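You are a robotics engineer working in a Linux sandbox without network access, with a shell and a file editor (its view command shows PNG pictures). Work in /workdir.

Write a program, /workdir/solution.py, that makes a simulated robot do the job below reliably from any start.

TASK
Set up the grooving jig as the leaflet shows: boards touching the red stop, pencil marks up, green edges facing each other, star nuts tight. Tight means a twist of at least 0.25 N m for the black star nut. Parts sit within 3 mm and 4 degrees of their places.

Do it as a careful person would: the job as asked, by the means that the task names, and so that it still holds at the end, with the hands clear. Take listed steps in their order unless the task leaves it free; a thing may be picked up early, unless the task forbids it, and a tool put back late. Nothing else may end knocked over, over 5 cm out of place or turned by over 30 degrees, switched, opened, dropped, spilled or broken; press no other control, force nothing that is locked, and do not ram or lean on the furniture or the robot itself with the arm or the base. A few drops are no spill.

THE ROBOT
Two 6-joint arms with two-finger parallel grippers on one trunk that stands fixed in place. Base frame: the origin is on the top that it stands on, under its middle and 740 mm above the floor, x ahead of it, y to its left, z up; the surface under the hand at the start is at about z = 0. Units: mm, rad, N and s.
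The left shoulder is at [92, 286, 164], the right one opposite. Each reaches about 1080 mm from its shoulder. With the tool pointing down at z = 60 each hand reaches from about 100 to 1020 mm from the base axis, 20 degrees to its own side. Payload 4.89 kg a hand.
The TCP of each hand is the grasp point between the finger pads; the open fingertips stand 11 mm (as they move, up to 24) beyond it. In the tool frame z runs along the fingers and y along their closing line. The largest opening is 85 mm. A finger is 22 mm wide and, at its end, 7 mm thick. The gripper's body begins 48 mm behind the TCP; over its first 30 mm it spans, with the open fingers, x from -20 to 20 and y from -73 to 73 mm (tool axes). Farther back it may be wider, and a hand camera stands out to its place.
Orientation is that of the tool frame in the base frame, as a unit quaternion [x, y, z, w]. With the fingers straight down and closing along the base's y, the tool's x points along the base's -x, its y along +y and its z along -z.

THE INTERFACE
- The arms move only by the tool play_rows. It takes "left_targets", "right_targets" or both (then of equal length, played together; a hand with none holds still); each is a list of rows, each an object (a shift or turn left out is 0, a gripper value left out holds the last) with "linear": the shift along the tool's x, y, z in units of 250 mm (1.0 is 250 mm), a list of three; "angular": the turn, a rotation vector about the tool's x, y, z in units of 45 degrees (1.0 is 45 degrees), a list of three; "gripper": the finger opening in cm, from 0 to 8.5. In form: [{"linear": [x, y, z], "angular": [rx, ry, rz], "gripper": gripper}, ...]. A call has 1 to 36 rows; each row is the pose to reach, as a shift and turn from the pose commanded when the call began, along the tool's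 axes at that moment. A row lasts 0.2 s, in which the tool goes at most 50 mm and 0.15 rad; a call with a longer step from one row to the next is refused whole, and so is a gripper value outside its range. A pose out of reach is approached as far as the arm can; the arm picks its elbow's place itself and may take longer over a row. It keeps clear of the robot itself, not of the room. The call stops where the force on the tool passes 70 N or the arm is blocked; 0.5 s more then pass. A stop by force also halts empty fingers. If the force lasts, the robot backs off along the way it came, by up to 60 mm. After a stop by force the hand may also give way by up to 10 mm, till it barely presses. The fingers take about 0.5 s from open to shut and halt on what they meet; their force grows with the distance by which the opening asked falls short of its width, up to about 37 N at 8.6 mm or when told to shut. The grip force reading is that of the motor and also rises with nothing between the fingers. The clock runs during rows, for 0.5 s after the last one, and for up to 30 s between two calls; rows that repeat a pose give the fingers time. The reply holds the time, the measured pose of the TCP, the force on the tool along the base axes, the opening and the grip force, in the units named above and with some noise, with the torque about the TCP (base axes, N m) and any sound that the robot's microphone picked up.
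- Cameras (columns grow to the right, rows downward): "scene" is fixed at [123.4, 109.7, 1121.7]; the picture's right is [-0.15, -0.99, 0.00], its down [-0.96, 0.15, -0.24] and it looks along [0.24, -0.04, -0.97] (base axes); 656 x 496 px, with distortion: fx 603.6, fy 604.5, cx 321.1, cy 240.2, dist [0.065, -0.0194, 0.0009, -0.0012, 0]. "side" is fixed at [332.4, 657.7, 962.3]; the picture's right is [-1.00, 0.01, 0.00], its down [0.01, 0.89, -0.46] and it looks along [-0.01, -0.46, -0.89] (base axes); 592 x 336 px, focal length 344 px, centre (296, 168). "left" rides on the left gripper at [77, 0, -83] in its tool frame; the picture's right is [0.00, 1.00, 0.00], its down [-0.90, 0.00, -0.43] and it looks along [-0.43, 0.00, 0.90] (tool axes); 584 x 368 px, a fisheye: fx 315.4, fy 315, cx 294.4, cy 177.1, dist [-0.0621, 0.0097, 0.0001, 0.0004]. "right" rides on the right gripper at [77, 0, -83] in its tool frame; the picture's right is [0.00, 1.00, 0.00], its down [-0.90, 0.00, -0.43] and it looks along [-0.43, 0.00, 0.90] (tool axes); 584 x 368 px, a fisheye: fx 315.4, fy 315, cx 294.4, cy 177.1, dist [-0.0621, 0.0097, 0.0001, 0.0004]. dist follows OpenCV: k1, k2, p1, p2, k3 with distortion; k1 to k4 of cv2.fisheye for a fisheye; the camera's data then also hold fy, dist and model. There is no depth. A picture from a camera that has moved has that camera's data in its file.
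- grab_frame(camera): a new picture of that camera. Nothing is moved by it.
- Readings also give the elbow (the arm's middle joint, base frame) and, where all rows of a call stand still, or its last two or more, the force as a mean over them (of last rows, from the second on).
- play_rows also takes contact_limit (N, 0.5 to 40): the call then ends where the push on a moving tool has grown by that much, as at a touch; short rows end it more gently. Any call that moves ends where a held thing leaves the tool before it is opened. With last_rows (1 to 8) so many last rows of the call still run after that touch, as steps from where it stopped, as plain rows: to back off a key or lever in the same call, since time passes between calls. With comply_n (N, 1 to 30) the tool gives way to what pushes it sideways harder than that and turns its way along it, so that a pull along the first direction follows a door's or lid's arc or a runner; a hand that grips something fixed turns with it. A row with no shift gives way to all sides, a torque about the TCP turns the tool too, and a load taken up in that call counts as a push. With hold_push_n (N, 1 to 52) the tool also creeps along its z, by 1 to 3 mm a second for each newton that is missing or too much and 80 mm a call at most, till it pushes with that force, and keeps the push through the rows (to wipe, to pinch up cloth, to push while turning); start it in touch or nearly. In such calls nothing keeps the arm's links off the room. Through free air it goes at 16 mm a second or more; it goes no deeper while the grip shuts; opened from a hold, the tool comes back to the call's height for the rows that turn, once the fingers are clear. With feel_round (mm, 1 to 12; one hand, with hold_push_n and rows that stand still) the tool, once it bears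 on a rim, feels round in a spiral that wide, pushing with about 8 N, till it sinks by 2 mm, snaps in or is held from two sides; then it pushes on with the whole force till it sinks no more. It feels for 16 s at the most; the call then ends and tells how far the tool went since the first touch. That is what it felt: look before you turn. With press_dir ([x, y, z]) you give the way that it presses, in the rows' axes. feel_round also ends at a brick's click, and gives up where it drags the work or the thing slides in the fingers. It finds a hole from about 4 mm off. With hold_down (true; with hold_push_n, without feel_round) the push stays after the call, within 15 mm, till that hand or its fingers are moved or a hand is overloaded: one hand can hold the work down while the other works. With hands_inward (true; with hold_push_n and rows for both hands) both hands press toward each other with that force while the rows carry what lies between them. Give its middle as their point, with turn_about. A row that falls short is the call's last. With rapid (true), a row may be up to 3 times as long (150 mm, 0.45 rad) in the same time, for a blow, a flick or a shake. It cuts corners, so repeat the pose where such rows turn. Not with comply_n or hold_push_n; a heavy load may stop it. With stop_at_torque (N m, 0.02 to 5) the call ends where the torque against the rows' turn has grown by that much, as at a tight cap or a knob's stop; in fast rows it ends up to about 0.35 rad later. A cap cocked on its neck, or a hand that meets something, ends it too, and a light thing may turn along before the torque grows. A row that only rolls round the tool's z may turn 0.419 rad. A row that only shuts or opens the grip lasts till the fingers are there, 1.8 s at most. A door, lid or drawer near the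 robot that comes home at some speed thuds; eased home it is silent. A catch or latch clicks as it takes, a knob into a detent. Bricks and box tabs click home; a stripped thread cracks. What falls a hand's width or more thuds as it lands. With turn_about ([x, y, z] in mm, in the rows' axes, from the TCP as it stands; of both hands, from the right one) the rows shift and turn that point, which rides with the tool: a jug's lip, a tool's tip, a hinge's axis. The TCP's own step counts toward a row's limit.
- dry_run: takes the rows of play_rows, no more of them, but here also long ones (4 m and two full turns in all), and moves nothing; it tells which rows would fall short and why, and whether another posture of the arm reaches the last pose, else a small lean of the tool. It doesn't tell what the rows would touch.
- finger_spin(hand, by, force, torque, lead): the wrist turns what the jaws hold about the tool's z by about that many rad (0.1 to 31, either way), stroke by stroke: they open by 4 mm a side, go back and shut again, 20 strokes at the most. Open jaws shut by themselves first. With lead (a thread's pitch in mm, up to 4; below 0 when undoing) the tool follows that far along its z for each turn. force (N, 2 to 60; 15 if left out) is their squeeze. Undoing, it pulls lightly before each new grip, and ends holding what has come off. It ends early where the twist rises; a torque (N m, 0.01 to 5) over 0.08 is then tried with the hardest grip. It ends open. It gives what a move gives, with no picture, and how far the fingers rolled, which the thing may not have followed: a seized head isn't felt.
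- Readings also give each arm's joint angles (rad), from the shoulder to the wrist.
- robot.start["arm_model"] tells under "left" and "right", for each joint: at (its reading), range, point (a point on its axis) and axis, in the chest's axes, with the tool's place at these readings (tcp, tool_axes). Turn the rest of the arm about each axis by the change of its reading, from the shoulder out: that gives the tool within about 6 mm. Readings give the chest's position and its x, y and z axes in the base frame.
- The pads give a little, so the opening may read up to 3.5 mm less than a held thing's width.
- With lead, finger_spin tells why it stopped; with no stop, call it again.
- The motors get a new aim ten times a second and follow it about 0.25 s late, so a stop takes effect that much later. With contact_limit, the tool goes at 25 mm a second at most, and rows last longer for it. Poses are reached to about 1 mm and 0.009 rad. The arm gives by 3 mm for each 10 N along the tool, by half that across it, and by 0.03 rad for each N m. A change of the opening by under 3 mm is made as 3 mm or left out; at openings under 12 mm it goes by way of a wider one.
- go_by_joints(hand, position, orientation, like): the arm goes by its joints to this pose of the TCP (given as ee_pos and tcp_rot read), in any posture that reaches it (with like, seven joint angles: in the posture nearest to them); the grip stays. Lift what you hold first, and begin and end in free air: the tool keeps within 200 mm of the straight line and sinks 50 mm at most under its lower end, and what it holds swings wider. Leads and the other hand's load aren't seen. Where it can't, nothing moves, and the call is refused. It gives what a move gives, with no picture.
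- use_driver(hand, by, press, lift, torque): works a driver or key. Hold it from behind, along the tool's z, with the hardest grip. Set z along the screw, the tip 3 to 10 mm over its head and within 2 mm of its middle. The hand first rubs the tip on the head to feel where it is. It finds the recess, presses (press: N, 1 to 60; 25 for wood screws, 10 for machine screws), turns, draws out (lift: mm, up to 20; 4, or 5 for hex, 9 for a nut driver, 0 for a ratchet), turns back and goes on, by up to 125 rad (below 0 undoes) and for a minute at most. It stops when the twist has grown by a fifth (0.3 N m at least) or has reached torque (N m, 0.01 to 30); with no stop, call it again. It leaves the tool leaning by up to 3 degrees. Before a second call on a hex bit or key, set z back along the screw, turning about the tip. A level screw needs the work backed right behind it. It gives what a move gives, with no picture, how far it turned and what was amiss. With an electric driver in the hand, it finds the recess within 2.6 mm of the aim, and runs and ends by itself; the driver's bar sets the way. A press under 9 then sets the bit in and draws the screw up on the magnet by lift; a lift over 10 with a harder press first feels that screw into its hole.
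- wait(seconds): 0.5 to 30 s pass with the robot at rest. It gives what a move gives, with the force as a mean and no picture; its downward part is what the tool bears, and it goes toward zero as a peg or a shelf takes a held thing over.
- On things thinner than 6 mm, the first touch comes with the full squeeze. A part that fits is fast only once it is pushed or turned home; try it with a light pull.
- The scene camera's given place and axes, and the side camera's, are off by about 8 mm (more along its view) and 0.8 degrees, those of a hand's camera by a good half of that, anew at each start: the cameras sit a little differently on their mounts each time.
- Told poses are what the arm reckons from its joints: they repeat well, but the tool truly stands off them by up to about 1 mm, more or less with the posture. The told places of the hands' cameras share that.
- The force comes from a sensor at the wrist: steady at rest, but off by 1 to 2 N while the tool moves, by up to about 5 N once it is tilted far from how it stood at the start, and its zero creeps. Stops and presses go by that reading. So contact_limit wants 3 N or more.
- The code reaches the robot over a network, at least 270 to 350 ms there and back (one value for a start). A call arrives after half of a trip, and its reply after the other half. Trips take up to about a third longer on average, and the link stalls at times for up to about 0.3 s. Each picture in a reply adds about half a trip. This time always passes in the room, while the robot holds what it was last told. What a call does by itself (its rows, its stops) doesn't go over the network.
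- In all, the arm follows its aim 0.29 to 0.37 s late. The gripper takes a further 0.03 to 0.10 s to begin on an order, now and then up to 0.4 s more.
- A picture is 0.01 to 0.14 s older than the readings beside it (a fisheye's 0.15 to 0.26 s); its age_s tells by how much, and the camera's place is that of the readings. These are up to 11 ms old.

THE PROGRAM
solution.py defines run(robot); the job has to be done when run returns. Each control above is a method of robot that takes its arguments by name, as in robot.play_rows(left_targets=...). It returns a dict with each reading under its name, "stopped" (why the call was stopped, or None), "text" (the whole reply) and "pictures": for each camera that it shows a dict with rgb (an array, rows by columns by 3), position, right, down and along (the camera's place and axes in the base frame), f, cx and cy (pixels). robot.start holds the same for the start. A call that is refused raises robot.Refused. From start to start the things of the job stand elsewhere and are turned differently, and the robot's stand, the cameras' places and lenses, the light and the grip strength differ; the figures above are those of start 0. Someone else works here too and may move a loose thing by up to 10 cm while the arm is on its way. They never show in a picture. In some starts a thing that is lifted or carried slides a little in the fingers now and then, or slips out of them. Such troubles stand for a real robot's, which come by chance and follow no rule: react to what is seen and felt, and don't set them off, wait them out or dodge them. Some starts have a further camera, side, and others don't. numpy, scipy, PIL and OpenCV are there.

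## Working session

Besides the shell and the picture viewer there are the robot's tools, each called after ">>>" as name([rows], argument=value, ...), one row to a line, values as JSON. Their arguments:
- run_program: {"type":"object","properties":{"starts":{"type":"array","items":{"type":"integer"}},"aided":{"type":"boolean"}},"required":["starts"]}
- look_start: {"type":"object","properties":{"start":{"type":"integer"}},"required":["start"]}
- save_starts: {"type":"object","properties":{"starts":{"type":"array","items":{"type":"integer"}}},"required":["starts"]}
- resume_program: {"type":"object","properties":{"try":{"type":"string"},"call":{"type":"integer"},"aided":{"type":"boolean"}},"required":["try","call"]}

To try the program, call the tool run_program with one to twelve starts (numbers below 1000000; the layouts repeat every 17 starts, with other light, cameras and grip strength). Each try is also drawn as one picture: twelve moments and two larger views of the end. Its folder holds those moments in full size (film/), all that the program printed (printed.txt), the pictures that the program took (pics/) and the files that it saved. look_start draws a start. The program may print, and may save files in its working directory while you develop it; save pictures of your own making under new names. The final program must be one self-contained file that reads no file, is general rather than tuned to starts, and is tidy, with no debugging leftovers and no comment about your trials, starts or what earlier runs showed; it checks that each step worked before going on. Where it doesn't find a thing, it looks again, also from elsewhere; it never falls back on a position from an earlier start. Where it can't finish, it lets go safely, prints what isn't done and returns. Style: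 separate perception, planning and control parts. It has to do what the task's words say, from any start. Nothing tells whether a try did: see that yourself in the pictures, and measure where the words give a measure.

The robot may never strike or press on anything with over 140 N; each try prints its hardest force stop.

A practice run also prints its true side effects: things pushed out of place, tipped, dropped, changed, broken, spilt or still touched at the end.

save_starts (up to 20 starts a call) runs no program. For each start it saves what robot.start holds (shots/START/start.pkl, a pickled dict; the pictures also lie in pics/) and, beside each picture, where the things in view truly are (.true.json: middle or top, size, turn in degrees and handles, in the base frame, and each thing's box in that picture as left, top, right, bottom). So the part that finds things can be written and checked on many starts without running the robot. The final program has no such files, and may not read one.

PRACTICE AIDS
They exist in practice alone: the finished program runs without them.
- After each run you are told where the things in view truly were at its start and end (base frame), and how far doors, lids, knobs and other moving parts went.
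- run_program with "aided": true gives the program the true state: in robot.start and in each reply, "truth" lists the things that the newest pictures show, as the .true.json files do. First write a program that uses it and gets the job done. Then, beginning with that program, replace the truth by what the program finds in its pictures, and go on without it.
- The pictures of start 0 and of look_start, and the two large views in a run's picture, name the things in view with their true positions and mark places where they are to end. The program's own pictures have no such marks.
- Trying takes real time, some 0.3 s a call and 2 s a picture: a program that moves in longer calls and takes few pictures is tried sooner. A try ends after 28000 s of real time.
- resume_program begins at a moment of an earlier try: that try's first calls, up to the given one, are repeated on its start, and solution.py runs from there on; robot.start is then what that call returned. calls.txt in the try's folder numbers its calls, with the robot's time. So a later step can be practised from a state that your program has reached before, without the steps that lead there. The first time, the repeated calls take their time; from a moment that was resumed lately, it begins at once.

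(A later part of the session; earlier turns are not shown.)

View /workdir/v/a.png

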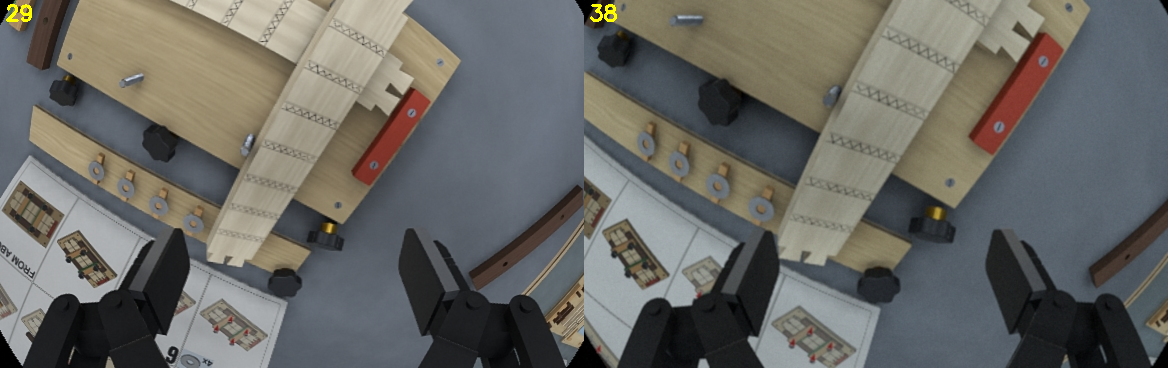

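```bash
cd /workdir && ls && grep -n "within_jig\|sunk_in_jig" -r src/*.py *.py | head
```

```text
__pycache__
build.sh
calcache.pkl
cam.py
data.py
dbg.py
dd.py
dry_pts.pkl
ed.py
exp1.py
exp2.py
exp3.py
exp_dry.py
exp_f.py
exp_w.py
exp_w2.py
expf.py
inj.py
lg.py
lib0.py
mkcache.py
mont.py
nutfits.pkl
pics
res.py
rs.py
runs
sh.py
shots
solution.py
src
src_ctx2
src_ctx5
src_ctx7
start0
t_askew.py
t_askew2.py
t_askew3.py
t_c2.py
t_cal.py
t_cover.py
t_dry.py
t_dry2.py
t_fail.py
t_flat.py
t_flat2.py
t_geo.py
t_hb.py
t_held.py
t_insp.py
t_lift.py
t_mem.py
t_noway.py
t_nut.py
t_nutdim.py
t_pinch.py
t_plan.py
t_plan2.py
t_recal.py
t_reg.py
t_roll.py
t_self.py
t_spot.py
t_wall.py
t_wash.py
t_x.py
tr.py
truth.py
v
why.py
src/c_plan.py:200:            if new and self.missing(kind) > 0 and not self.on_leaflet(part.middle) and not self.within_jig(part.middle):
src/c_plan.py:266:    def within_jig(self, point):
solution.py:1224:            if new and self.missing(kind) > 0 and not self.on_leaflet(part.middle) and not self.sunk_in_jig(part):
solution.py:1290:    def sunk_in_jig(self, part):
t_hb.py:11:    print(d[5:],t and t[0]['centre'],' | '.join('%d,%d,%d %.2f%s'%(*p[:3,3],s,'J' if sc.sunk_in_jig(Part(HARDWARE_BOARD,p)) else 'L' if sc.on_leaflet(p[:3,3]) else '') for p,s in r),flush=True)
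```

```bash
cd /workdir && cat build.sh && ./build.sh && sed -i 's/sc.sunk_in_jig(Part(HARDWARE_BOARD,p))/sc.within_jig(p[:3,3])/' t_hb.py && cat t_hb.py && sed -n 170,290p src/c_plan.py
```

```text
#!/bin/bash
# usage: build.sh [experiment file]
cd /workdir; cat src/[a-e]_*.py $1 > solution.py; python3 -m py_compile solution.py
from dd import *
from solution import *
import glob,sys,re
for d in sorted(glob.glob('runs/019*')+glob.glob('runs/020*')+glob.glob('runs/021*')+glob.glob('runs/024*')):
    try: pics,T,ex=load(d)
    except Exception as e: print(d,e); continue
    L=open(d+'/log.txt').read(); n=len(re.findall(r'look \w+ pic',L[:L.index('STOCK')]))
    sc=Scene(); sc.jig,sc.leaflet=ex['jig'],ex['leaflet']
    r=find_flat(HARDWARE_BOARD,[pics[k] for k in range(n)],4,9,centre=(340,sc.jig[1,3]),half=(400,650))
    t=[x for _,tt in T[:30] for x in tt if 'hardware' in x['name'] and x['centre'][1]<640][:1]
    print(d[5:],t and t[0]['centre'],' | '.join('%d,%d,%d %.2f%s'%(*p[:3,3],s,'J' if sc.within_jig(p[:3,3]) else 'L' if sc.on_leaflet(p[:3,3]) else '') for p,s in r),flush=True)
    WALL = [((-2000, -BENCH_BACK - 200, -JIG_TOP), (2000, -BENCH_BACK, 2000))]
    BENCH_ENDS = [((x, -BENCH_BACK, -JIG_TOP), (x + 10, BENCH_BACK, 100)) for x in (-BENCH_HALF - 10, BENCH_HALF)]
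    JIG_BLOCKS = [((JIG_ENDS[0], -JIG_HALF[1], -JIG_TOP), (JIG_ENDS[1], JIG_HALF[1], 0)),
                  ((STOP_FACE, -STOP_HALF, 0), (STOP_BACK, STOP_HALF, STOP_HEIGHT))]
    STUD_BLOCKS = [(stud - (STUD_RADIUS, STUD_RADIUS, 0), stud + (STUD_RADIUS, STUD_RADIUS, STUD_HEIGHT)) for stud in STUDS]

    def __init__(self):
        self.jig = self.leaflet = None
        self.parts, self.slots = [], leaflet_slots()

    @property
    def placed(self):
        return [part for part in self.parts if part.placed]

    def loose(self, kind):
        return [part for part in self.parts if part.kind is kind and not part.placed]

    def slots_of(self, kind):
        return [slot for slot in self.slots if slot.kind is kind]

    def missing(self, kind):
        """How many parts of this kind are still to be found."""
        wanted = sum(slot.part is None for slot in self.slots_of(kind)) if self.slots_of(kind) else 1
        return wanted - len(self.loose(kind))

    def add(self, kind, poses):
        """Notes parts at these poses, as far as they are new and wanted."""
        for part in (Part(kind, pose) for pose in poses):
            known = [other for other in self.parts if other.kind is kind or other.kind is NUT and kind is WASHER]
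            new = all(length(other.middle - part.middle) > 0.7 * other.kind.width for other in known)
            if new and self.missing(kind) > 0 and not self.on_leaflet(part.middle) and not self.within_jig(part.middle):
                self.parts.append(part)

    def occupy(self, slot, part):
        slot.part, part.placed = part, True

    def vacate(self, part):
        part.placed = False
        for slot in self.slots:
            if slot.part is part:
                slot.part, slot.checked = None, False

    def name_of(self, slot):
        return f"{slot.kind.name} {self.slots_of(slot.kind).index(slot) + 1}"

    def misfit(self, part, slot):
        """By what shift and what angle the part is off the slot."""
        off = inverse(self.jig @ slot.pose) @ part.pose
        turn = 0.0 if part.kind.discs else min(abs(wrap(yaw_of(off) - turn)) for turn in slot.turns)
        return off[:3, 3], np.hypot(turn, tilt_of(off))

    def expected(self, slot):
        """Where to look for the slot's part: a board where it last lay, a part on studs in its very place."""
        off = inverse(self.jig @ slot.pose) @ slot.part.pose
        if slot.kind is BOARD:
            return self.jig @ slot.pose @ level(*off[:2, 3], 0, yaw_of(off))
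        return self.jig @ slot.pose

    def fits(self, part, slot):
        """Whether the part lies in the slot, or so that pushing, pressing or screwing will get it there."""
        shift, turn = self.misfit(part, slot)
        if part.kind is BOARD:
            return -115 < shift[0] < 2 and -4 < shift[1] * np.sign(slot.pose[1, 3]) < 15 and abs(shift[2]) < 3 and turn < 0.06
        sinks = part.kind.underside(inverse(self.jig) @ part.pose) < STUD_HEIGHT + (2 if part.kind is NUT else -1)
        return length(shift[:2]) < 3.5 and shift[2] > -3 and sinks and turn < (0.3 if part.kind.discs else 0.15)

    def adopt(self, part):
        """Counts a loose part as placed if it lies in an empty slot."""
        for slot in self.slots_of(part.kind):
            if slot.part is None and self.fits(part, slot):
                self.occupy(slot, part)
                break
        return part.placed

    def note_push(self, slot, start):
        """Moves the slot's board to where a push along the x of `start` has brought it."""
        lies = inverse(self.jig) @ slot.part.pose
        axis = int(abs(start[1, 0]) > 0.5)
        lies[axis, 3] = slot.pose[axis, 3] - 10 * (slot.pose[0, 3] - lies[0, 3] > 22)
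        slot.part.pose = self.jig @ (level(*lies[:3, 3]) if axis else lies)

    def things(self, without=None):
        """All that stands on the table, as (frame, boxes in that frame) pairs."""
        groups = [(np.eye(4), self.MAST)]
        if self.leaflet is None:
            return groups + [(np.eye(4), self.UNSEEN)]
        half = LEAFLET_WIDTH / 2 + 5
        groups += [(self.jig, self.JIG_BLOCKS + self.STUD_BLOCKS + self.WALL),
                   (self.leaflet @ rigid(turn=(0, -LEAFLET_SLOPE, 0)), ((0, -half, -200), (LEAFLET_LENGTH, half, 3)))]
        return groups + [group for part in self.parts if part is not without for group in part.kind.solids(part.pose)]

    def on_leaflet(self, point):
        """What seems to lie there is only printed."""
        local = carry(inverse(self.leaflet), point)
        return local[0] > 5 and abs(local[1]) < LEAFLET_WIDTH / 2 + 20

    def within_jig(self, point):
        """What seems to lie there is the jig's own plate."""
        local = carry(inverse(self.jig), point)
        return local[2] < -3 and (abs(local[:2]) < np.subtract(JIG_HALF, 10)).all()

    def on_ridge(self, part):
        ball = np.r_[part.middle, 4][None, None]
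        return any(Boxes([(tray.pose, tray.kind.ridges)]).gap_to_balls(ball)[0] < 0 for tray in self.loose(HARDWARE_BOARD))

    def on_bench(self, points, margin):
        local = carry(inverse(self.jig), points)
        return (abs(local[..., 0]) < BENCH_HALF - margin) & (local[..., 1] > margin - BENCH_BACK)

    def obstacles(self, side, without=None):
        return Boxes([(np.eye(4), [self.TABLE, self.OFF_LIMITS[side]])] + self.things(without))


class Space:
    """The room that one arm has, with its fingers at some opening and perhaps a load in them."""

    MARGIN = 12.0
    SHYNESS = np.r_[8, 8, 12, 16, 29, 29, np.full(16, 16)]    # how far the robot keeps its hand off the balls of its own arm

    def __init__(self, arm, obstacles, other_arm, gap, load=()):
        self.arm, self.obstacles, self.other_arm = arm, obstacles, other_arm
```

```bash
cd /workdir && timeout 550 python3 t_hb.py 2>&1 | cut -c1-200
```

```text
019_start100 [445.0, -70.0, 9.0] 445,-69,9 0.95 | 201,-79,18 0.49 | 358,-49,19 0.44 | 245,-71,60 0.28
019_start84 [496.0, -30.0, 9.0] 495,-30,9 0.92 | 250,0,18 0.47 | 408,0,17 0.52 | 294,-26,36 0.26
019_start85 [495.0, 80.0, 9.0] 494,78,8 0.86 | 409,97,16 0.55 | 250,98,15 0.55 | 372,91,48 0.26
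019_start86 [508.0, -125.0, 9.0] 507,-125,9 0.95 | 250,-129,18 0.48 | 408,-98,19 0.52 | 368,-106,44 0.27
019_start91 [495.0, -120.0, 9.0] 493,-120,8 0.90 | 249,-129,17 0.48 | 407,-99,18 0.43 | 285,-105,27 0.31
019_start93 [434.0, -83.0, 9.0] 434,-82,9 0.91 | 358,-79,18 0.43 | 200,-50,17 0.55 | 321,-55,37 0.26
019_start94 [395.0, -20.0, 9.0] 394,-20,8 0.90 | 150,-30,18 0.45 | 308,-29,18 0.43 | 194,-22,61 0.31
020_start100 [445.0, -70.0, 9.0] 445,-69,9 0.95 | 201,-79,17 0.48 | 359,-79,18 0.43 | 244,-71,61 0.28
020_start87 [495.0, -20.0, 9.0] 494,-19,9 0.85 | 250,1,20 0.49 | 408,0,19 0.45 | 285,-3,25 0.28
020_start88 [505.0, 70.0, 9.0] 504,70,8 0.88 | 250,100,18 0.49 | 408,100,18 0.52 | 372,93,47 0.29
020_start92 [523.0, -133.0, 9.0] 522,-133,8 0.91 | 251,-130,18 0.51 | 409,-130,17 0.44 | 286,-105,28 0.34
020_start95 [511.0, -88.0, 9.0] 510,-87,8 0.92 | 250,0,18 0.51 | 408,0,17 0.56 | 294,-21,57 0.29
020_start97 [492.0, 92.0, 9.0] 491,91,9 0.90 | 251,100,18 0.51 | 409,100,18 0.47 | 290,92,35 0.33
020_start98 [510.0, 41.0, 9.0] 508,41,8 0.89 | 250,100,17 0.47 | 408,99,17 0.43 | 376,96,35 0.25
021_start102 [495.0, 80.0, 9.0] 494,79,8 0.87 | 409,99,16 0.55 | 250,99,18 0.48 | 284,94,37 0.27
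021_start110 [434.0, -83.0, 9.0] 434,-82,9 0.92 | 358,-49,19 0.46 | 200,-50,17 0.54 | 320,-59,45 0.25
021_start111 [395.0, -20.0, 9.0] 395,-19,8 0.91 | 151,0,17 0.47 | 309,0,17 0.46 | 195,-22,58 0.31
021_start89 [525.0, -150.0, 9.0] 524,-148,8 0.96 | 409,-129,18 0.44 | 250,-130,17 0.50 | 369,-109,43 0.31
021_start90 [495.0, -120.0, 9.0] 494,-118,9 0.96 | 250,-99,18 0.47 | 408,-101,16 0.47 | 285,-105,26 0.26
021_start96 [506.0, 90.0, 9.0] 250,99,17 0.49 | 408,99,18 0.43 | 505,89,8 0.83 | 372,91,45 0.28
021_start99 [444.0, 133.0, 9.0] 443,131,8 0.96 | 200,148,17 0.49 | 358,148,17 0.47 | 319,142,47 0.28
024_start102 [495.0, 80.0, 9.0] 494,79,9 0.87 | 409,99,16 0.56 | 250,99,17 0.48 | 285,94,38 0.28
024_start84 [496.0, -30.0, 9.0] 495,-31,9 0.79 | 250,-30,18 0.45 | 409,-1,18 0.46 | 294,-26,36 0.26
024_start89 [525.0, -150.0, 9.0] 526,-148,6 0.64 | 410,-101,24 0.30 | 250,-102,15 0.36 | 366,-115,9 0.23J
024_start96 [506.0, 90.0, 9.0] 246,98,29 0.37 | 408,99,17 0.28 | 505,90,8 0.59 | 372,94,38 0.21
024_start99 [444.0, 133.0, 9.0] 443,134,8 0.76 | 199,150,20 0.43 | 358,150,18 0.39 | 318,141,40 0.29
```

```bash
cd /workdir && wc -l src/*.py && cat src/e_job.py
```

```text
   188 src/a_head.py
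   567 src/b_percep.py
   269 src/b_q_round.py
   646 src/c_plan.py
   116 src/d_control.py
   585 src/e_job.py
  2371 total


# ---------------------------------------------------------------------------- going about and looking

class Scout:
    """Takes the hands about without collisions, and keeps the scene up to date from their pictures."""

    OVERVIEWS = [((330, 470), (420, 150)), ((260, 420), (340, 90), (470, 300)), ((400, 540), (280, 260), (480, 60))]
    CALIBRATION_VIEWS = [((30, 0, 230), 0, -CAMERA_LEAN), ((-30, 0, 140), 0, 0), ((0, -30, 165), 1, 0), ((0, 20, 95), 1, 0),
                         ((0, 30, 165), -1, 0), ((0, -20, 95), -1, 0)]
    HEIGHTS = {BOARD: (16, 36, 56), STRIP: (16, 36, 56), RAIL: (12, 32, 52), HARDWARE_BOARD: (9,),
               NUT: (18, 36, 54), WASHER: (19, 3, 35, 47)}    # at which a kind is looked for, the usual one first

    def __init__(self, robot):
        self.rig, self.scene = Rig(robot), Scene()
        self.hands = self.rig.hands
        self.planner = Planner(self.scene, {side: hand.arm for side, hand in self.hands.items()})
        self.overviews = itertools.cycle(self.OVERVIEWS)
        self.oriented, self.facing, self.lost_at, self.vacant = False, 0.0, None, []

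    def go(self, hand, goal, gap=None):
        """Moves the hand by a free way; fingers that are to close do so on the way, or first where room is short."""
        grip, other_arm = hand.grip, self.rig.arm_balls([OTHER_SIDE[hand.side]])
        load = grip.part.kind.solids(inverse(grip.hold)) if grip else ()
        for width in dict.fromkeys((max(hand.gap, gap or 0), hand.gap if gap is None else gap)):
            way = self.planner.space(hand.side, width, grip and grip.part, load, other_arm).route(hand.aim, goal)
            if way:
                if width < hand.gap:
                    hand.set_gap(width)
                return hand.move(*way, gap=gap)
        raise Setback("there is no free way for the arm")

    def park(self, hand):
        if length((hand.pose - PARKED[hand.side])[:3, 3]) > 10:
            self.go(hand, PARKED[hand.side], FULL_GAP)

    def travel(self, hand, goal, gap=None):
        self.park(self.hands[OTHER_SIDE[hand.side]])
        self.planner.working = hand.side
        self.go(hand, goal, gap)

    def views(self, side, poses):
        """Pictures from those of the poses that this arm can get to."""
        pictures, space = [], self.planner.space(side, FULL_GAP)
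        for pose in poses:
            if space.clearance([pose])[0] > 10:
                self.travel(self.hands[side], pose, FULL_GAP)
                pictures.append(self.hands[side].look())
        return pictures

    def look_at(self, point, height, count):
        return self.views(*self.planner.viewpoints(point, height, count, self.facing))

    def overview(self):
        """Pictures of the whole table, from other places than the last time."""
        spots, pictures = next(self.overviews), []
        for side in (self.planner.working, OTHER_SIDE[self.planner.working]):
            sign = 1 if side == "left" else -1
            own = self.views(side, [tool_pose((x, sign * y, 370), 0, -CAMERA_LEAN) for x, y in spots])
            if not self.hands[side].lens.calibrated:
                learn_table_tint(own)
            pictures += own
        return pictures

    def get_bearings(self):
        """Finds the jig and the leaflet, calibrates both cameras on the jig, and finds the loose parts."""
        for hand in self.hands.values():
            if hand.pose[2, 3] < 360:
                hand.move(shifted(hand.aim, (-60, 0, 50)))
        for hand in self.hands.values():
            self.park(hand)
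        pictures = self.overview()
        jig = find_jig(pictures)
        leaflet = None if jig is None else find_leaflet(pictures, jig)
        if leaflet is None:
            raise Setback("the jig and its leaflet are not to be seen")
        self.scene.jig, self.scene.leaflet, fits = jig, leaflet, []
        poses = [tool_pose(jig[:3, 3] * (1, 1, 0) + offset, turn * np.pi / 2, pitch) for offset, turn, pitch in self.CALIBRATION_VIEWS]
        for side in (self.planner.working, OTHER_SIDE[self.planner.working]):
            close = self.views(side, poses)
            fit, share = calibrate(close, jig) if len(close) > 2 else (jig, 0.0)
            if share < 0.5:
                raise Setback("the jig does not show clearly")
            fits.append(fit)
            pictures += close
        self.scene.jig = level(*np.mean([fit[:3, 3] for fit in fits], 0), yaw_of(sum(fits)))
        self.take_stock(pictures)
        self.oriented = True

    def note_parts(self, kind, pictures, heights, region):
        for height in heights:
            if self.scene.missing(kind) > 0:
                poses = find_parts(kind, pictures, 10 if kind.discs else 4, height, **region)
                self.scene.add(kind, [pose for pose in poses if all(length((pose - gone)[:3, 3]) > 6 for gone in self.vacant)])

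    def take_stock(self, pictures):
        """Notes the loose parts anew; one that doesn't show now is taken to be where it was, till a close look tells."""
        before = {kind: [part.pose for part in self.scene.loose(kind)] for kind in self.HEIGHTS}
        self.scene.parts = self.scene.placed
        bench = {"centre": (340, self.scene.jig[1, 3]), "half": (400, BENCH_HALF + 35)}
        for kind, heights in self.HEIGHTS.items():
            self.note_parts(kind, pictures, heights[:1], bench)
            self.scene.add(kind, before[kind])
            self.note_parts(kind, pictures, heights[1:], bench)

    def look_round(self):
        """Takes stock from other sides than before, closely where a part was lost."""
        self.facing = wrap(self.facing + 0.55, np.pi / 2)
        close = [] if self.lost_at is None else self.look_at(self.lost_at * (1, 1, 0), 210, 3)
        self.take_stock(close + self.overview())

    def search(self, kind):
        """Looks over the table bit by bit, outward from where a part was last lost."""
        trays = self.scene.loose(HARDWARE_BOARD) if kind.discs else []
        start = self.lost_at if self.lost_at is not None else trays[0].middle if trays else self.scene.jig[:3, 3]
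        spots = np.mgrid[140:561:140, -550:551:220, 0:1].reshape(3, -1).T + self.scene.jig[:3, 3] * (0, 1, 0)
        for spot in sorted(spots, key=lambda spot: length(spot - start)):
            self.note_parts(kind, self.look_at(spot, 150, 2), self.HEIGHTS[kind], {"centre": spot[:2], "half": (200, 200)})
            if self.scene.loose(kind):
                return
        self.vacant = []
        raise Setback(f"no {kind.name} is to be found")

    def lose(self, part):
        """Forgets where the part is; returns the setback to raise."""
        self.scene.parts.remove(part)
        self.scene.vacate(part)
        self.lost_at = part.middle
        return Setback(f"the {part.kind.name} is not where it was")

    def examine(self, part):
        pictures = self.look_at(part.middle, 80 if part.kind.discs else 140, 2)
        pose = measure_lying(part.kind, pictures, part.pose) if pictures else None
        if pose is None:
            self.vacant.append(part.pose)
            raise self.lose(part)
        part.pose = pose

    def jig_in(self, picture, held=None):
        """The jig's pose as this picture shows it."""
        return fit_jig(picture, self.scene.jig, self.scene.placed + ([held] if held else []))

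    def inspect(self, slots):
        """Measures the flat parts in these slots from above; returns the picture and those parts that don't show."""
        jig, middle = self.scene.jig, self.scene.jig[:3, 3] * (1, 1, 0)
        yaw = wrap(yaw_of(jig) + np.pi / 2, np.pi)
        poses = [tool_pose(middle + 20 * heading(way) + 205 * UP, way, -CAMERA_LEAN - 0.12) for way in (yaw, yaw + np.pi)]
        options = (self.views(side, [pose]) for pose in poses for side in self.planner.sides_for(middle))
        pictures = next(filter(None, options), None) or self.look_at(middle, 200, 1)
        if not pictures:
            raise Setback("there is no view of the jig")
        seen, unseen = self.jig_in(pictures[0]) @ inverse(jig), []
        for slot in slots:
            guess = self.scene.expected(slot)
            above = [other for other in self.scene.parts if other.pose[2, 3] > guess[2, 3] + 7]
            pose = measure_placed(slot.kind, pictures[0], seen @ guess, above)
            if pose is None:
                unseen.append(slot.part)
            else:
                slot.part.pose = inverse(seen) @ pose
        return pictures[0], unseen


# ---------------------------------------------------------------------------- taking, putting and pushing

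class Worker(Scout):
    """The robot's manual skills."""

    def take(self, grip):
        hand, part, kind = self.hands[grip.side], grip.part, grip.part.kind
        self.planner.failed_grips.append(grip.tool_at(part.pose))
        self.travel(hand, shifted(grip.tool_at(part.pose), lift_for(kind) * UP), grip.opening)
        for height in (28, None):
            pose = measure_again(kind, hand.look(), part.pose)
            if pose is None:
                raise self.lose(part)
            part.pose = pose
            if height:
                hand.move(shifted(grip.tool_at(pose), height * UP))
        goal, pinch = grip.tool_at(part.pose), is_pinch(kind, grip.hold)
        touched = hand.feel(shifted(goal, -7 * pinch * UP), step=2 if pinch else 4)
        if hand.pose[2, 3] < goal[2, 3] + 2.5:
            if touched:
                hand.rise(-1.2 if pinch else 0.3 + tip_reach(kind.width) - tip_reach(grip.opening))
            hand.set_gap(kind.width - (6.5 if pinch else 10))
            hand.grip = grip
        if not hand.holds:
            hand.grip = None
            hand.set_gap(grip.opening)
            raise Setback(f"the fingers did not get hold of the {kind.name}")
        self.planner.failed_grips.pop()
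        grip.hold = inverse(part.pose) @ hand.pose
        hand.rise(self.planner.headroom(grip, part.pose))
        self.measure_hold(hand)
        return hand

    @staticmethod
    def measure_hold(hand):
        """Finds how the part sits in the fingers now; returns the picture."""
        grip, picture = hand.grip, hand.look()
        pose = measure_held(grip.part.kind, picture, picture.tool @ inverse(grip.hold)) if hand.holds else None
        if pose is None:
            raise Setback(f"the {grip.part.kind.name} has slipped")
        grip.part.pose, grip.hold = pose, inverse(pose) @ picture.tool
        return picture

    def carry_over(self, hand, place, least):
        """Carries the held part to at least this high over the place; tells how high it is."""
        kind = hand.grip.part.kind
        height = max(least, lift_for(kind) - kind.underside(place))
        self.travel(hand, shifted(hand.grip.tool_at(place), height * UP))
        return height

    def let_go(self, hand, pose, gap):
        part, hand.grip = hand.grip.part, None
        hand.set_gap(gap)
        part.pose = pose
        hand.rise(lift_for(part.kind))

    def set_down(self, hand, place):
        grip = hand.grip
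        height = self.carry_over(hand, place, 40)
        with contextlib.suppress(Setback):
            self.measure_hold(hand)
        goal = grip.tool_at(place)
        if not hand.holds or not self.planner.reaches(hand.side, shifted(goal, 4 * UP), grip.part.kind.width + RELEASE, grip.part):
            raise Setback(f"the {grip.part.kind.name} has slipped")
        hand.move(shifted(goal, height * UP), shifted(goal, 30 * UP))
        hand.feel(shifted(goal, -3 * UP))
        self.let_go(hand, place, grip.opening)

    def line_up(self, hand, place, height, tolerance):
        """Holds the part `height` over a place in the jig's frame; returns the tool's pose with the part in that place."""
        grip, kind = hand.grip, hand.grip.part.kind
        ends = [(sign * (kind.hole_offset or kind.length / 4), 0, 0) for sign in (-1, 1)]
        above = self.carry_over(hand, self.scene.jig @ place, height + 18)
        for _ in range(4):
            seen = self.jig_in(self.measure_hold(hand), grip.part) @ place
            if kind.discs:
                self.hold_true(grip)
            miss = carry(grip.part.pose, ends) - carry(shifted(seen, height * UP), ends)
            if length(miss[:, :2]).max() < tolerance and abs(miss[:, 2]).max() < 1.5:
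                return shifted(hand.aim, (grip.tool_at(seen) - hand.pose)[2, 3] * UP)
            goal = grip.tool_at(seen)
            if not self.planner.reaches(hand.side, shifted(goal, 5 * UP), kind.width + RELEASE, grip.part):
                raise Setback(f"the {kind.name} can't be fitted as it is held")
            hand.move(*[shifted(goal, stop * UP) for stop in sorted({above, height}, reverse=True)])
            above = height
        return goal

    @staticmethod
    def hold_true(grip):
        """Leaves out what little a round part seems to lean. A nut has to sit on the wrist's axis to be spun."""
        part = grip.part
        tool, middle, leans = grip.tool_at(part.pose), part.middle, slant_of(grip.hold) > np.radians(4)
        if part.kind is NUT and (leans or length(carry(inverse(tool), middle)[:2]) > 2):
            raise Setback("the star nut sits askew in the fingers")
        if not leans:
            pose = leant(part.pose, -tool[:3, 2])
            part.pose = shifted(pose, middle - carry(pose, part.kind.middle))
            grip.hold = inverse(part.pose) @ tool

    def lay(self, hand, place):
        goal = self.line_up(hand, place, 40, 0.7)
        hand.move(shifted(goal, 20 * UP))
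        hand.feel(shifted(goal, -2 * UP))
        if hand.pose[2, 3] > goal[2, 3] + 4:
            raise Setback("something is in the way of the board")

    def slip_over_studs(self, hand, place):
        height = STUD_HEIGHT + 3 - hand.grip.part.kind.underside(place)
        for _ in range(3):
            goal = self.line_up(hand, place, height, 0.45)
            hand.feel(shifted(goal, (height - 7) * UP), step=2)
            if hand.pose[2, 3] > goal[2, 3] + height - 4.5:
                hand.feel_for_hole(8)
            hand.feel(shifted(hand.aim, (goal[2, 3] - 1 - hand.aim[2, 3]) * UP))
            if hand.holds and hand.pose[2, 3] < goal[2, 3] + 2.5:
                return
            hand.rise(goal[2, 3] + height + 10 - hand.aim[2, 3])
        raise Setback(f"the {hand.grip.part.kind.name} does not go over the studs")

    def fingers_to(self, spot, gap, may_lean=True):
        """Brings the fingertips over a spot in the jig's frame; returns the hand, and its pose with them at the spot."""
        plan = self.planner.fingertips_at(self.scene.jig @ spot, gap, may_lean)
        if plan is None:
            raise Setback("the fingers have no room")
        hand, pose = self.hands[plan[0]], plan[1]
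        self.travel(hand, shifted(pose, 62 * UP), gap)
        return hand, self.jig_in(hand.look()) @ inverse(self.scene.jig) @ pose

    def push(self, start, travel, gap, force):
        """Sets the fingertips down at `start`, in the jig's frame, and pushes along its x; tells whether the force was met."""
        hand, pose = self.fingers_to(start, gap)
        way = (self.scene.jig @ start)[:3, 0]
        hand.move(shifted(pose, 18 * UP))
        if hand.feel(pose):
            raise Setback("the fingers met something")
        resisted = hand.feel(shifted(pose, travel * way), force, 2)
        hand.move(shifted(hand.aim, -4 * way), shifted(hand.aim, 62 * UP - 4 * way))
        return resisted

    def press(self, spot):
        """Presses down on a spot in the jig's frame; tells how far above it the fingers were stopped."""
        hand, pose = self.fingers_to(shifted(spot, 24 * UP), 0)
        hand.move(pose)
        hand.feel(shifted(pose, -32 * UP), 12)
        height = (hand.pose - pose)[2, 3] + 24
        hand.rise(70)
        return height

    def drag(self, part, side, pose, shift):
        """Sets the shut fingers on top of a part and draws it along."""
        hand = self.hands[side]
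        self.travel(hand, shifted(pose, 62 * UP), 0)
        hand.move(shifted(pose, 12 * UP))
        if not hand.feel(shifted(pose, -12 * UP)):
            raise self.lose(part)
        hand.wipe(shift, 8)
        part.pose = shifted(part.pose, shift)
        hand.rise(62)

    def clear_hands(self):
        """Gets the hands up and empty again after a setback."""
        for hand in self.hands.values():
            if hand.grip and not hand.holds:
                part, hand.grip = hand.grip.part, None
                part.pose = hand.pose
                self.lose(part)
            if hand.pose[2, 3] < 130:
                hand.rise(130 - hand.pose[2, 3])
            if hand.grip:
                place = self.planner.resting_place(hand.grip)
                if place is None:
                    self.release(hand)
                else:
                    self.set_down(hand, place)

    def release(self, hand):
        """Lowers what the hand holds till it rests on something, and lets go."""
        part = hand.grip.part
        hand.feel(shifted(hand.aim, -hand.aim[2, 3] * UP))
        self.let_go(hand, hand.pose @ inverse(hand.grip.hold), hand.grip.opening)
        self.lose(part)


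# ======================================================================================
# The job
# ======================================================================================

TIGHTENING_TORQUE = 0.4
PATIENCE = 18


class Job:
    """The leaflet's steps, each checked before the next."""

    def __init__(self, robot):
        self.worker = Worker(robot)
        self.scene, self.planner = self.worker.scene, self.worker.planner
        self.step, self.faults = "finding the jig and the parts", ["the last check"]

    def do(self):
        """Works through the steps; after a setback it tidies up and goes on from the first one that isn't done."""
        setbacks = Counter()
        while setbacks[self.step] < PATIENCE:
            try:
                if setbacks:
                    self.recover()
                self.work()
                break
            except Setback as setback:
                print(f"{self.step}: {setback}")
                setbacks[self.step] += 1
        self.withdraw()
        undone = [self.scene.name_of(slot) for slot in self.scene.slots if not slot.checked] + self.faults
        print("Not done: " + ", ".join(undone) if undone else "The jig is set up.")

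    def work(self):
        fitters = {BOARD: self.lay_board, STRIP: self.fit_strip, RAIL: self.fit_rail, WASHER: self.fit_washer, NUT: self.fit_nut}
        if not self.worker.oriented:
            self.worker.get_bearings()
        for slot in self.scene.slots:
            if not slot.checked:
                self.step = self.scene.name_of(slot)
                fitters[slot.kind](slot)
                slot.checked = True
        self.step = "the last check"
        self.faults = list(self.board_faults())

    def recover(self):
        self.worker.clear_hands()
        if self.worker.oriented:
            self.worker.look_round()

    def withdraw(self):
        with contextlib.suppress(Setback):
            self.worker.clear_hands()
        for hand in self.worker.hands.values():
            with contextlib.suppress(Setback):
                if hand.grip:
                    self.worker.release(hand)
                self.worker.park(hand)

    # ------------------------------------------------------------------------ fetching

    def fetch(self, slot, pose):
        """Takes a part for the slot in a grip that suits `pose`, in the jig's frame.

        Returns the hand and that pose, turned as suits the grip; or None once the slot is found filled."""
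        places = [self.scene.jig @ pose @ level(yaw=turn) for turn in slot.turns]
        for _ in range(8):
            if slot.part:
                return None
            if not self.scene.loose(slot.kind):
                self.worker.search(slot.kind)
            part = self.planner.handiest(self.scene.loose(slot.kind), places)
            self.worker.examine(part)
            if self.scene.adopt(part):
                continue
            plan = self.planner.transfer(part, places)
            if plan:
                return self.worker.take(plan[0]), inverse(self.scene.jig) @ plan[1]
            self.ease(part, places)
        raise Setback(f"the {slot.kind.name} does not come to lie well")

    def ease(self, part, places):
        """Makes a part easier to take: lays it down afresh, or a neighbour that hems it in, or draws it into the open."""
        plan = self.planner.regrip(part, places)
        for other in self.planner.neighbours(part):
            if plan is None:
                self.worker.examine(other)
                plan = self.planner.regrip(other)
        if plan:
            return self.worker.set_down(self.worker.take(plan[0]), plan[1])
        self.planner.failed_grips.clear()
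        plan = self.planner.drag(part)
        if plan is None:
            raise Setback(f"the fingers can't get at the {part.kind.name}")
        return self.worker.drag(part, *plan)

    def fill(self, slot, release, put):
        """Fetches a part, has `put` bring it to the pose `release` in the jig's frame, and lets it go there."""
        fetched = self.fetch(slot, release)
        if fetched:
            hand, place = fetched
            put(hand, place)
            self.scene.occupy(slot, hand.grip.part)
            fall = (slot.pose - place)[2, 3] * UP
            self.worker.let_go(hand, self.scene.jig @ shifted(place, fall), slot.kind.width + RELEASE)

    def see_to(self, slots):
        """Checks from above that the flat parts in these slots lie there; those under others can't have left."""
        unseen = self.worker.inspect(slots)[1]
        for slot in slots:
            if slot.kind is BOARD and any(rail.part for rail in self.scene.slots_of(RAIL)):
                continue
            if slot.part in unseen:
                raise self.worker.lose(slot.part)
            if not self.scene.fits(slot.part, slot):
                self.scene.vacate(slot.part)
                raise Setback(f"a {slot.kind.name} lies beside its place")

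    def seat(self, slot):
        """Checks a strip or a rail; where it seems to hang on a stud, presses it down and feels whether it lies flat."""
        self.see_to([slot])
        off = inverse(self.scene.jig @ slot.pose) @ slot.part.pose
        for end in (level(x=sign * 0.55 * slot.kind.hole_offset) for sign in (-1, 1)):
            if (off @ end)[2, 3] > 2 and self.worker.press(slot.pose @ end) > 1.5:
                raise Setback("it does not lie flat")
        slot.part.pose = self.scene.jig @ slot.pose

    # ------------------------------------------------------------------------ the steps

    def lay_board(self, slot):
        """Lays a board a little off its place, where the fingers have room; if they have none, lets it go above it."""
        boards = self.scene.slots_of(BOARD)
        fenced = self.scene.slots_of(STRIP)[boards.index(slot)].part is not None
        crowded = any(other.part and abs(self.scene.misfit(other.part, other)[0][1]) < 7.5 for other in boards)
        offset = (-8.5, (0.7 if fenced else 9.5) * np.sign(slot.pose[1, 3]), (GRIP_DEPTH + 2) * (fenced or crowded))
        self.fill(slot, shifted(slot.pose, offset), self.worker.lay)
        self.see_to([other for other in boards if other.part])

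    def square_boards(self):
        """Pushes the boards together, clear of the strips' places, and up to the stop."""
        for slack in (0.8, 0.8, 0.8, 1.5, 1.5):
            self.see_to(self.scene.slots_of(BOARD))
            pushes = self.planner.squaring_pushes(slack)
            if not pushes:
                return
            for slot, start, travel, gap in pushes:
                self.worker.push(start, travel, gap, 8)
                self.scene.note_push(slot, start)
        raise Setback("the boards do not lie together at the stop")

    def fit_strip(self, slot):
        """A strip is let go above its place, as the boards leave no room for the inner finger."""
        if not slot.part:
            self.square_boards()
        self.fill(slot, shifted(slot.pose, (GRIP_DEPTH + 2) * UP), self.worker.slip_over_studs)
        self.seat(slot)

    def fit_rail(self, slot):
        self.fill(slot, slot.pose, self.worker.slip_over_studs)
        self.seat(slot)

    def fit_washer(self, slot):
        self.fill(slot, shifted(slot.pose, 5 * UP), self.worker.slip_over_studs)
        self.see_on_stud(slot)

    def see_on_stud(self, slot):
        """Checks that a washer or nut sits on its stud; tells how far above its place it is."""
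        part = slot.part
        pictures = self.worker.look_at(part.middle, 80, 2)
        pose = measure_on_stud(part.kind, pictures, self.scene.jig @ slot.pose) if pictures else None
        if pose is None:
            raise self.worker.lose(part)
        part.pose = pose
        if not self.scene.fits(part, slot):
            self.scene.vacate(part)
            raise Setback("it lies beside its stud")
        return (pose - self.scene.jig @ slot.pose)[2, 3]

    def fit_nut(self, slot):
        if not any(other.part for other in self.scene.slots_of(NUT)):
            self.square_boards()
        fetched = self.fetch(slot, slot.pose)
        if fetched:
            hand, place = fetched
            goal = self.worker.line_up(hand, place, 11, 0.45)
            if not hand.feel(shifted(goal, 2 * UP), step=2) or not hand.holds:
                raise Setback("the nut did not meet the stud")
            self.scene.occupy(slot, hand.grip.part)
            slot.part.pose, hand.grip = self.scene.jig @ place, None
        else:
            hand = self.fingers_round(slot)
        tight = self.screw_down(hand)
        hand.rise(50, 58)
        if self.see_on_stud(slot) > 3.5:
            self.unscrew(slot)
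            raise Setback("the nut did not run down the thread")
        if not tight:
            raise Setback("the nut is not tight")

    def fingers_round(self, slot):
        """Brings the open fingers round the nut that sits on this stud."""
        top = slot.pose[2, 3] + max(self.see_on_stud(slot), 0)
        hand, pose = self.worker.fingers_to(level(*slot.pose[:2, 3], top - 13 - tip_reach(NUT.width) + tip_reach(58)), 58, False)
        hand.move(shifted(pose, 20 * UP))
        if hand.feel(pose):
            raise Setback("the fingers met something")
        return hand

    @staticmethod
    def screw_down(hand):
        """Spins the nut till a fresh grip finds it tight."""
        turned = 0.0
        for _ in range(7):
            rolled, tight = hand.spin(31, TIGHTENING_TORQUE)
            turned += rolled
            if tight and rolled < 1 or turned > 55:
                return tight
        return False

    def unscrew(self, slot):
        hand, part = self.fingers_round(slot), slot.part
        for _ in range(3):
            if abs(hand.gap - NUT.width) > 5:
                hand.spin(-31, 2 * TIGHTENING_TORQUE)
        if abs(hand.gap - NUT.width) < 5:
            self.scene.vacate(part)
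            hand.grip = Grip(hand.side, part, next(straight_holds(NUT)), 58)

    def board_faults(self):
        """Yields what is amiss with the boards in the finished jig."""
        picture, unseen = self.worker.inspect(self.scene.slots_of(BOARD))
        for slot in self.scene.slots_of(BOARD):
            if slot.part in unseen or length(self.scene.misfit(slot.part, slot)[0][:2]) > 2.5:
                yield f"{self.scene.name_of(slot)} at the stop"
            elif not pencil_marks_show(picture, slot.part.pose):
                yield f"{self.scene.name_of(slot)} with its pencil marks up"


def run(robot):
    Job(robot).do()
```

```bash
cd /workdir && ./build.sh "dbg.py expf.py" && cat expf.py rs.py
```

```text
def run(robot):
    import builtins,resource
    try: Job(robot).do()
    except Exception: note(_tb.format_exc()); builtins.print(_tb.format_exc()[-500:])
    note('PRINT cpu %d s, %d MB'%(_tm.process_time(),resource.getrusage(0).ru_maxrss//1024))
import sys,glob,re
for d in sorted(glob.glob('/workdir/runs/%s_start*'%sys.argv[1])):
    try: L=open(d+'/log.txt').read().split('\n')
    except Exception: print(d,'no log'); continue
    t=[l for l in L if re.match(r'  #\d+ t',l)]
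    print('==',d.split('/')[-1],int(d.split('start')[-1])%17,t[-1].split()[:2] if t else '')
    n=''
    for l in L:
        m=re.match(r'  (#\d+)',l)
        if m: n=m.group(1)
        if l.startswith('PRINT') or 'Traceback' in l or 'REFUSED' in l or 'sound' in l: print('  ',n,l[:170])
```

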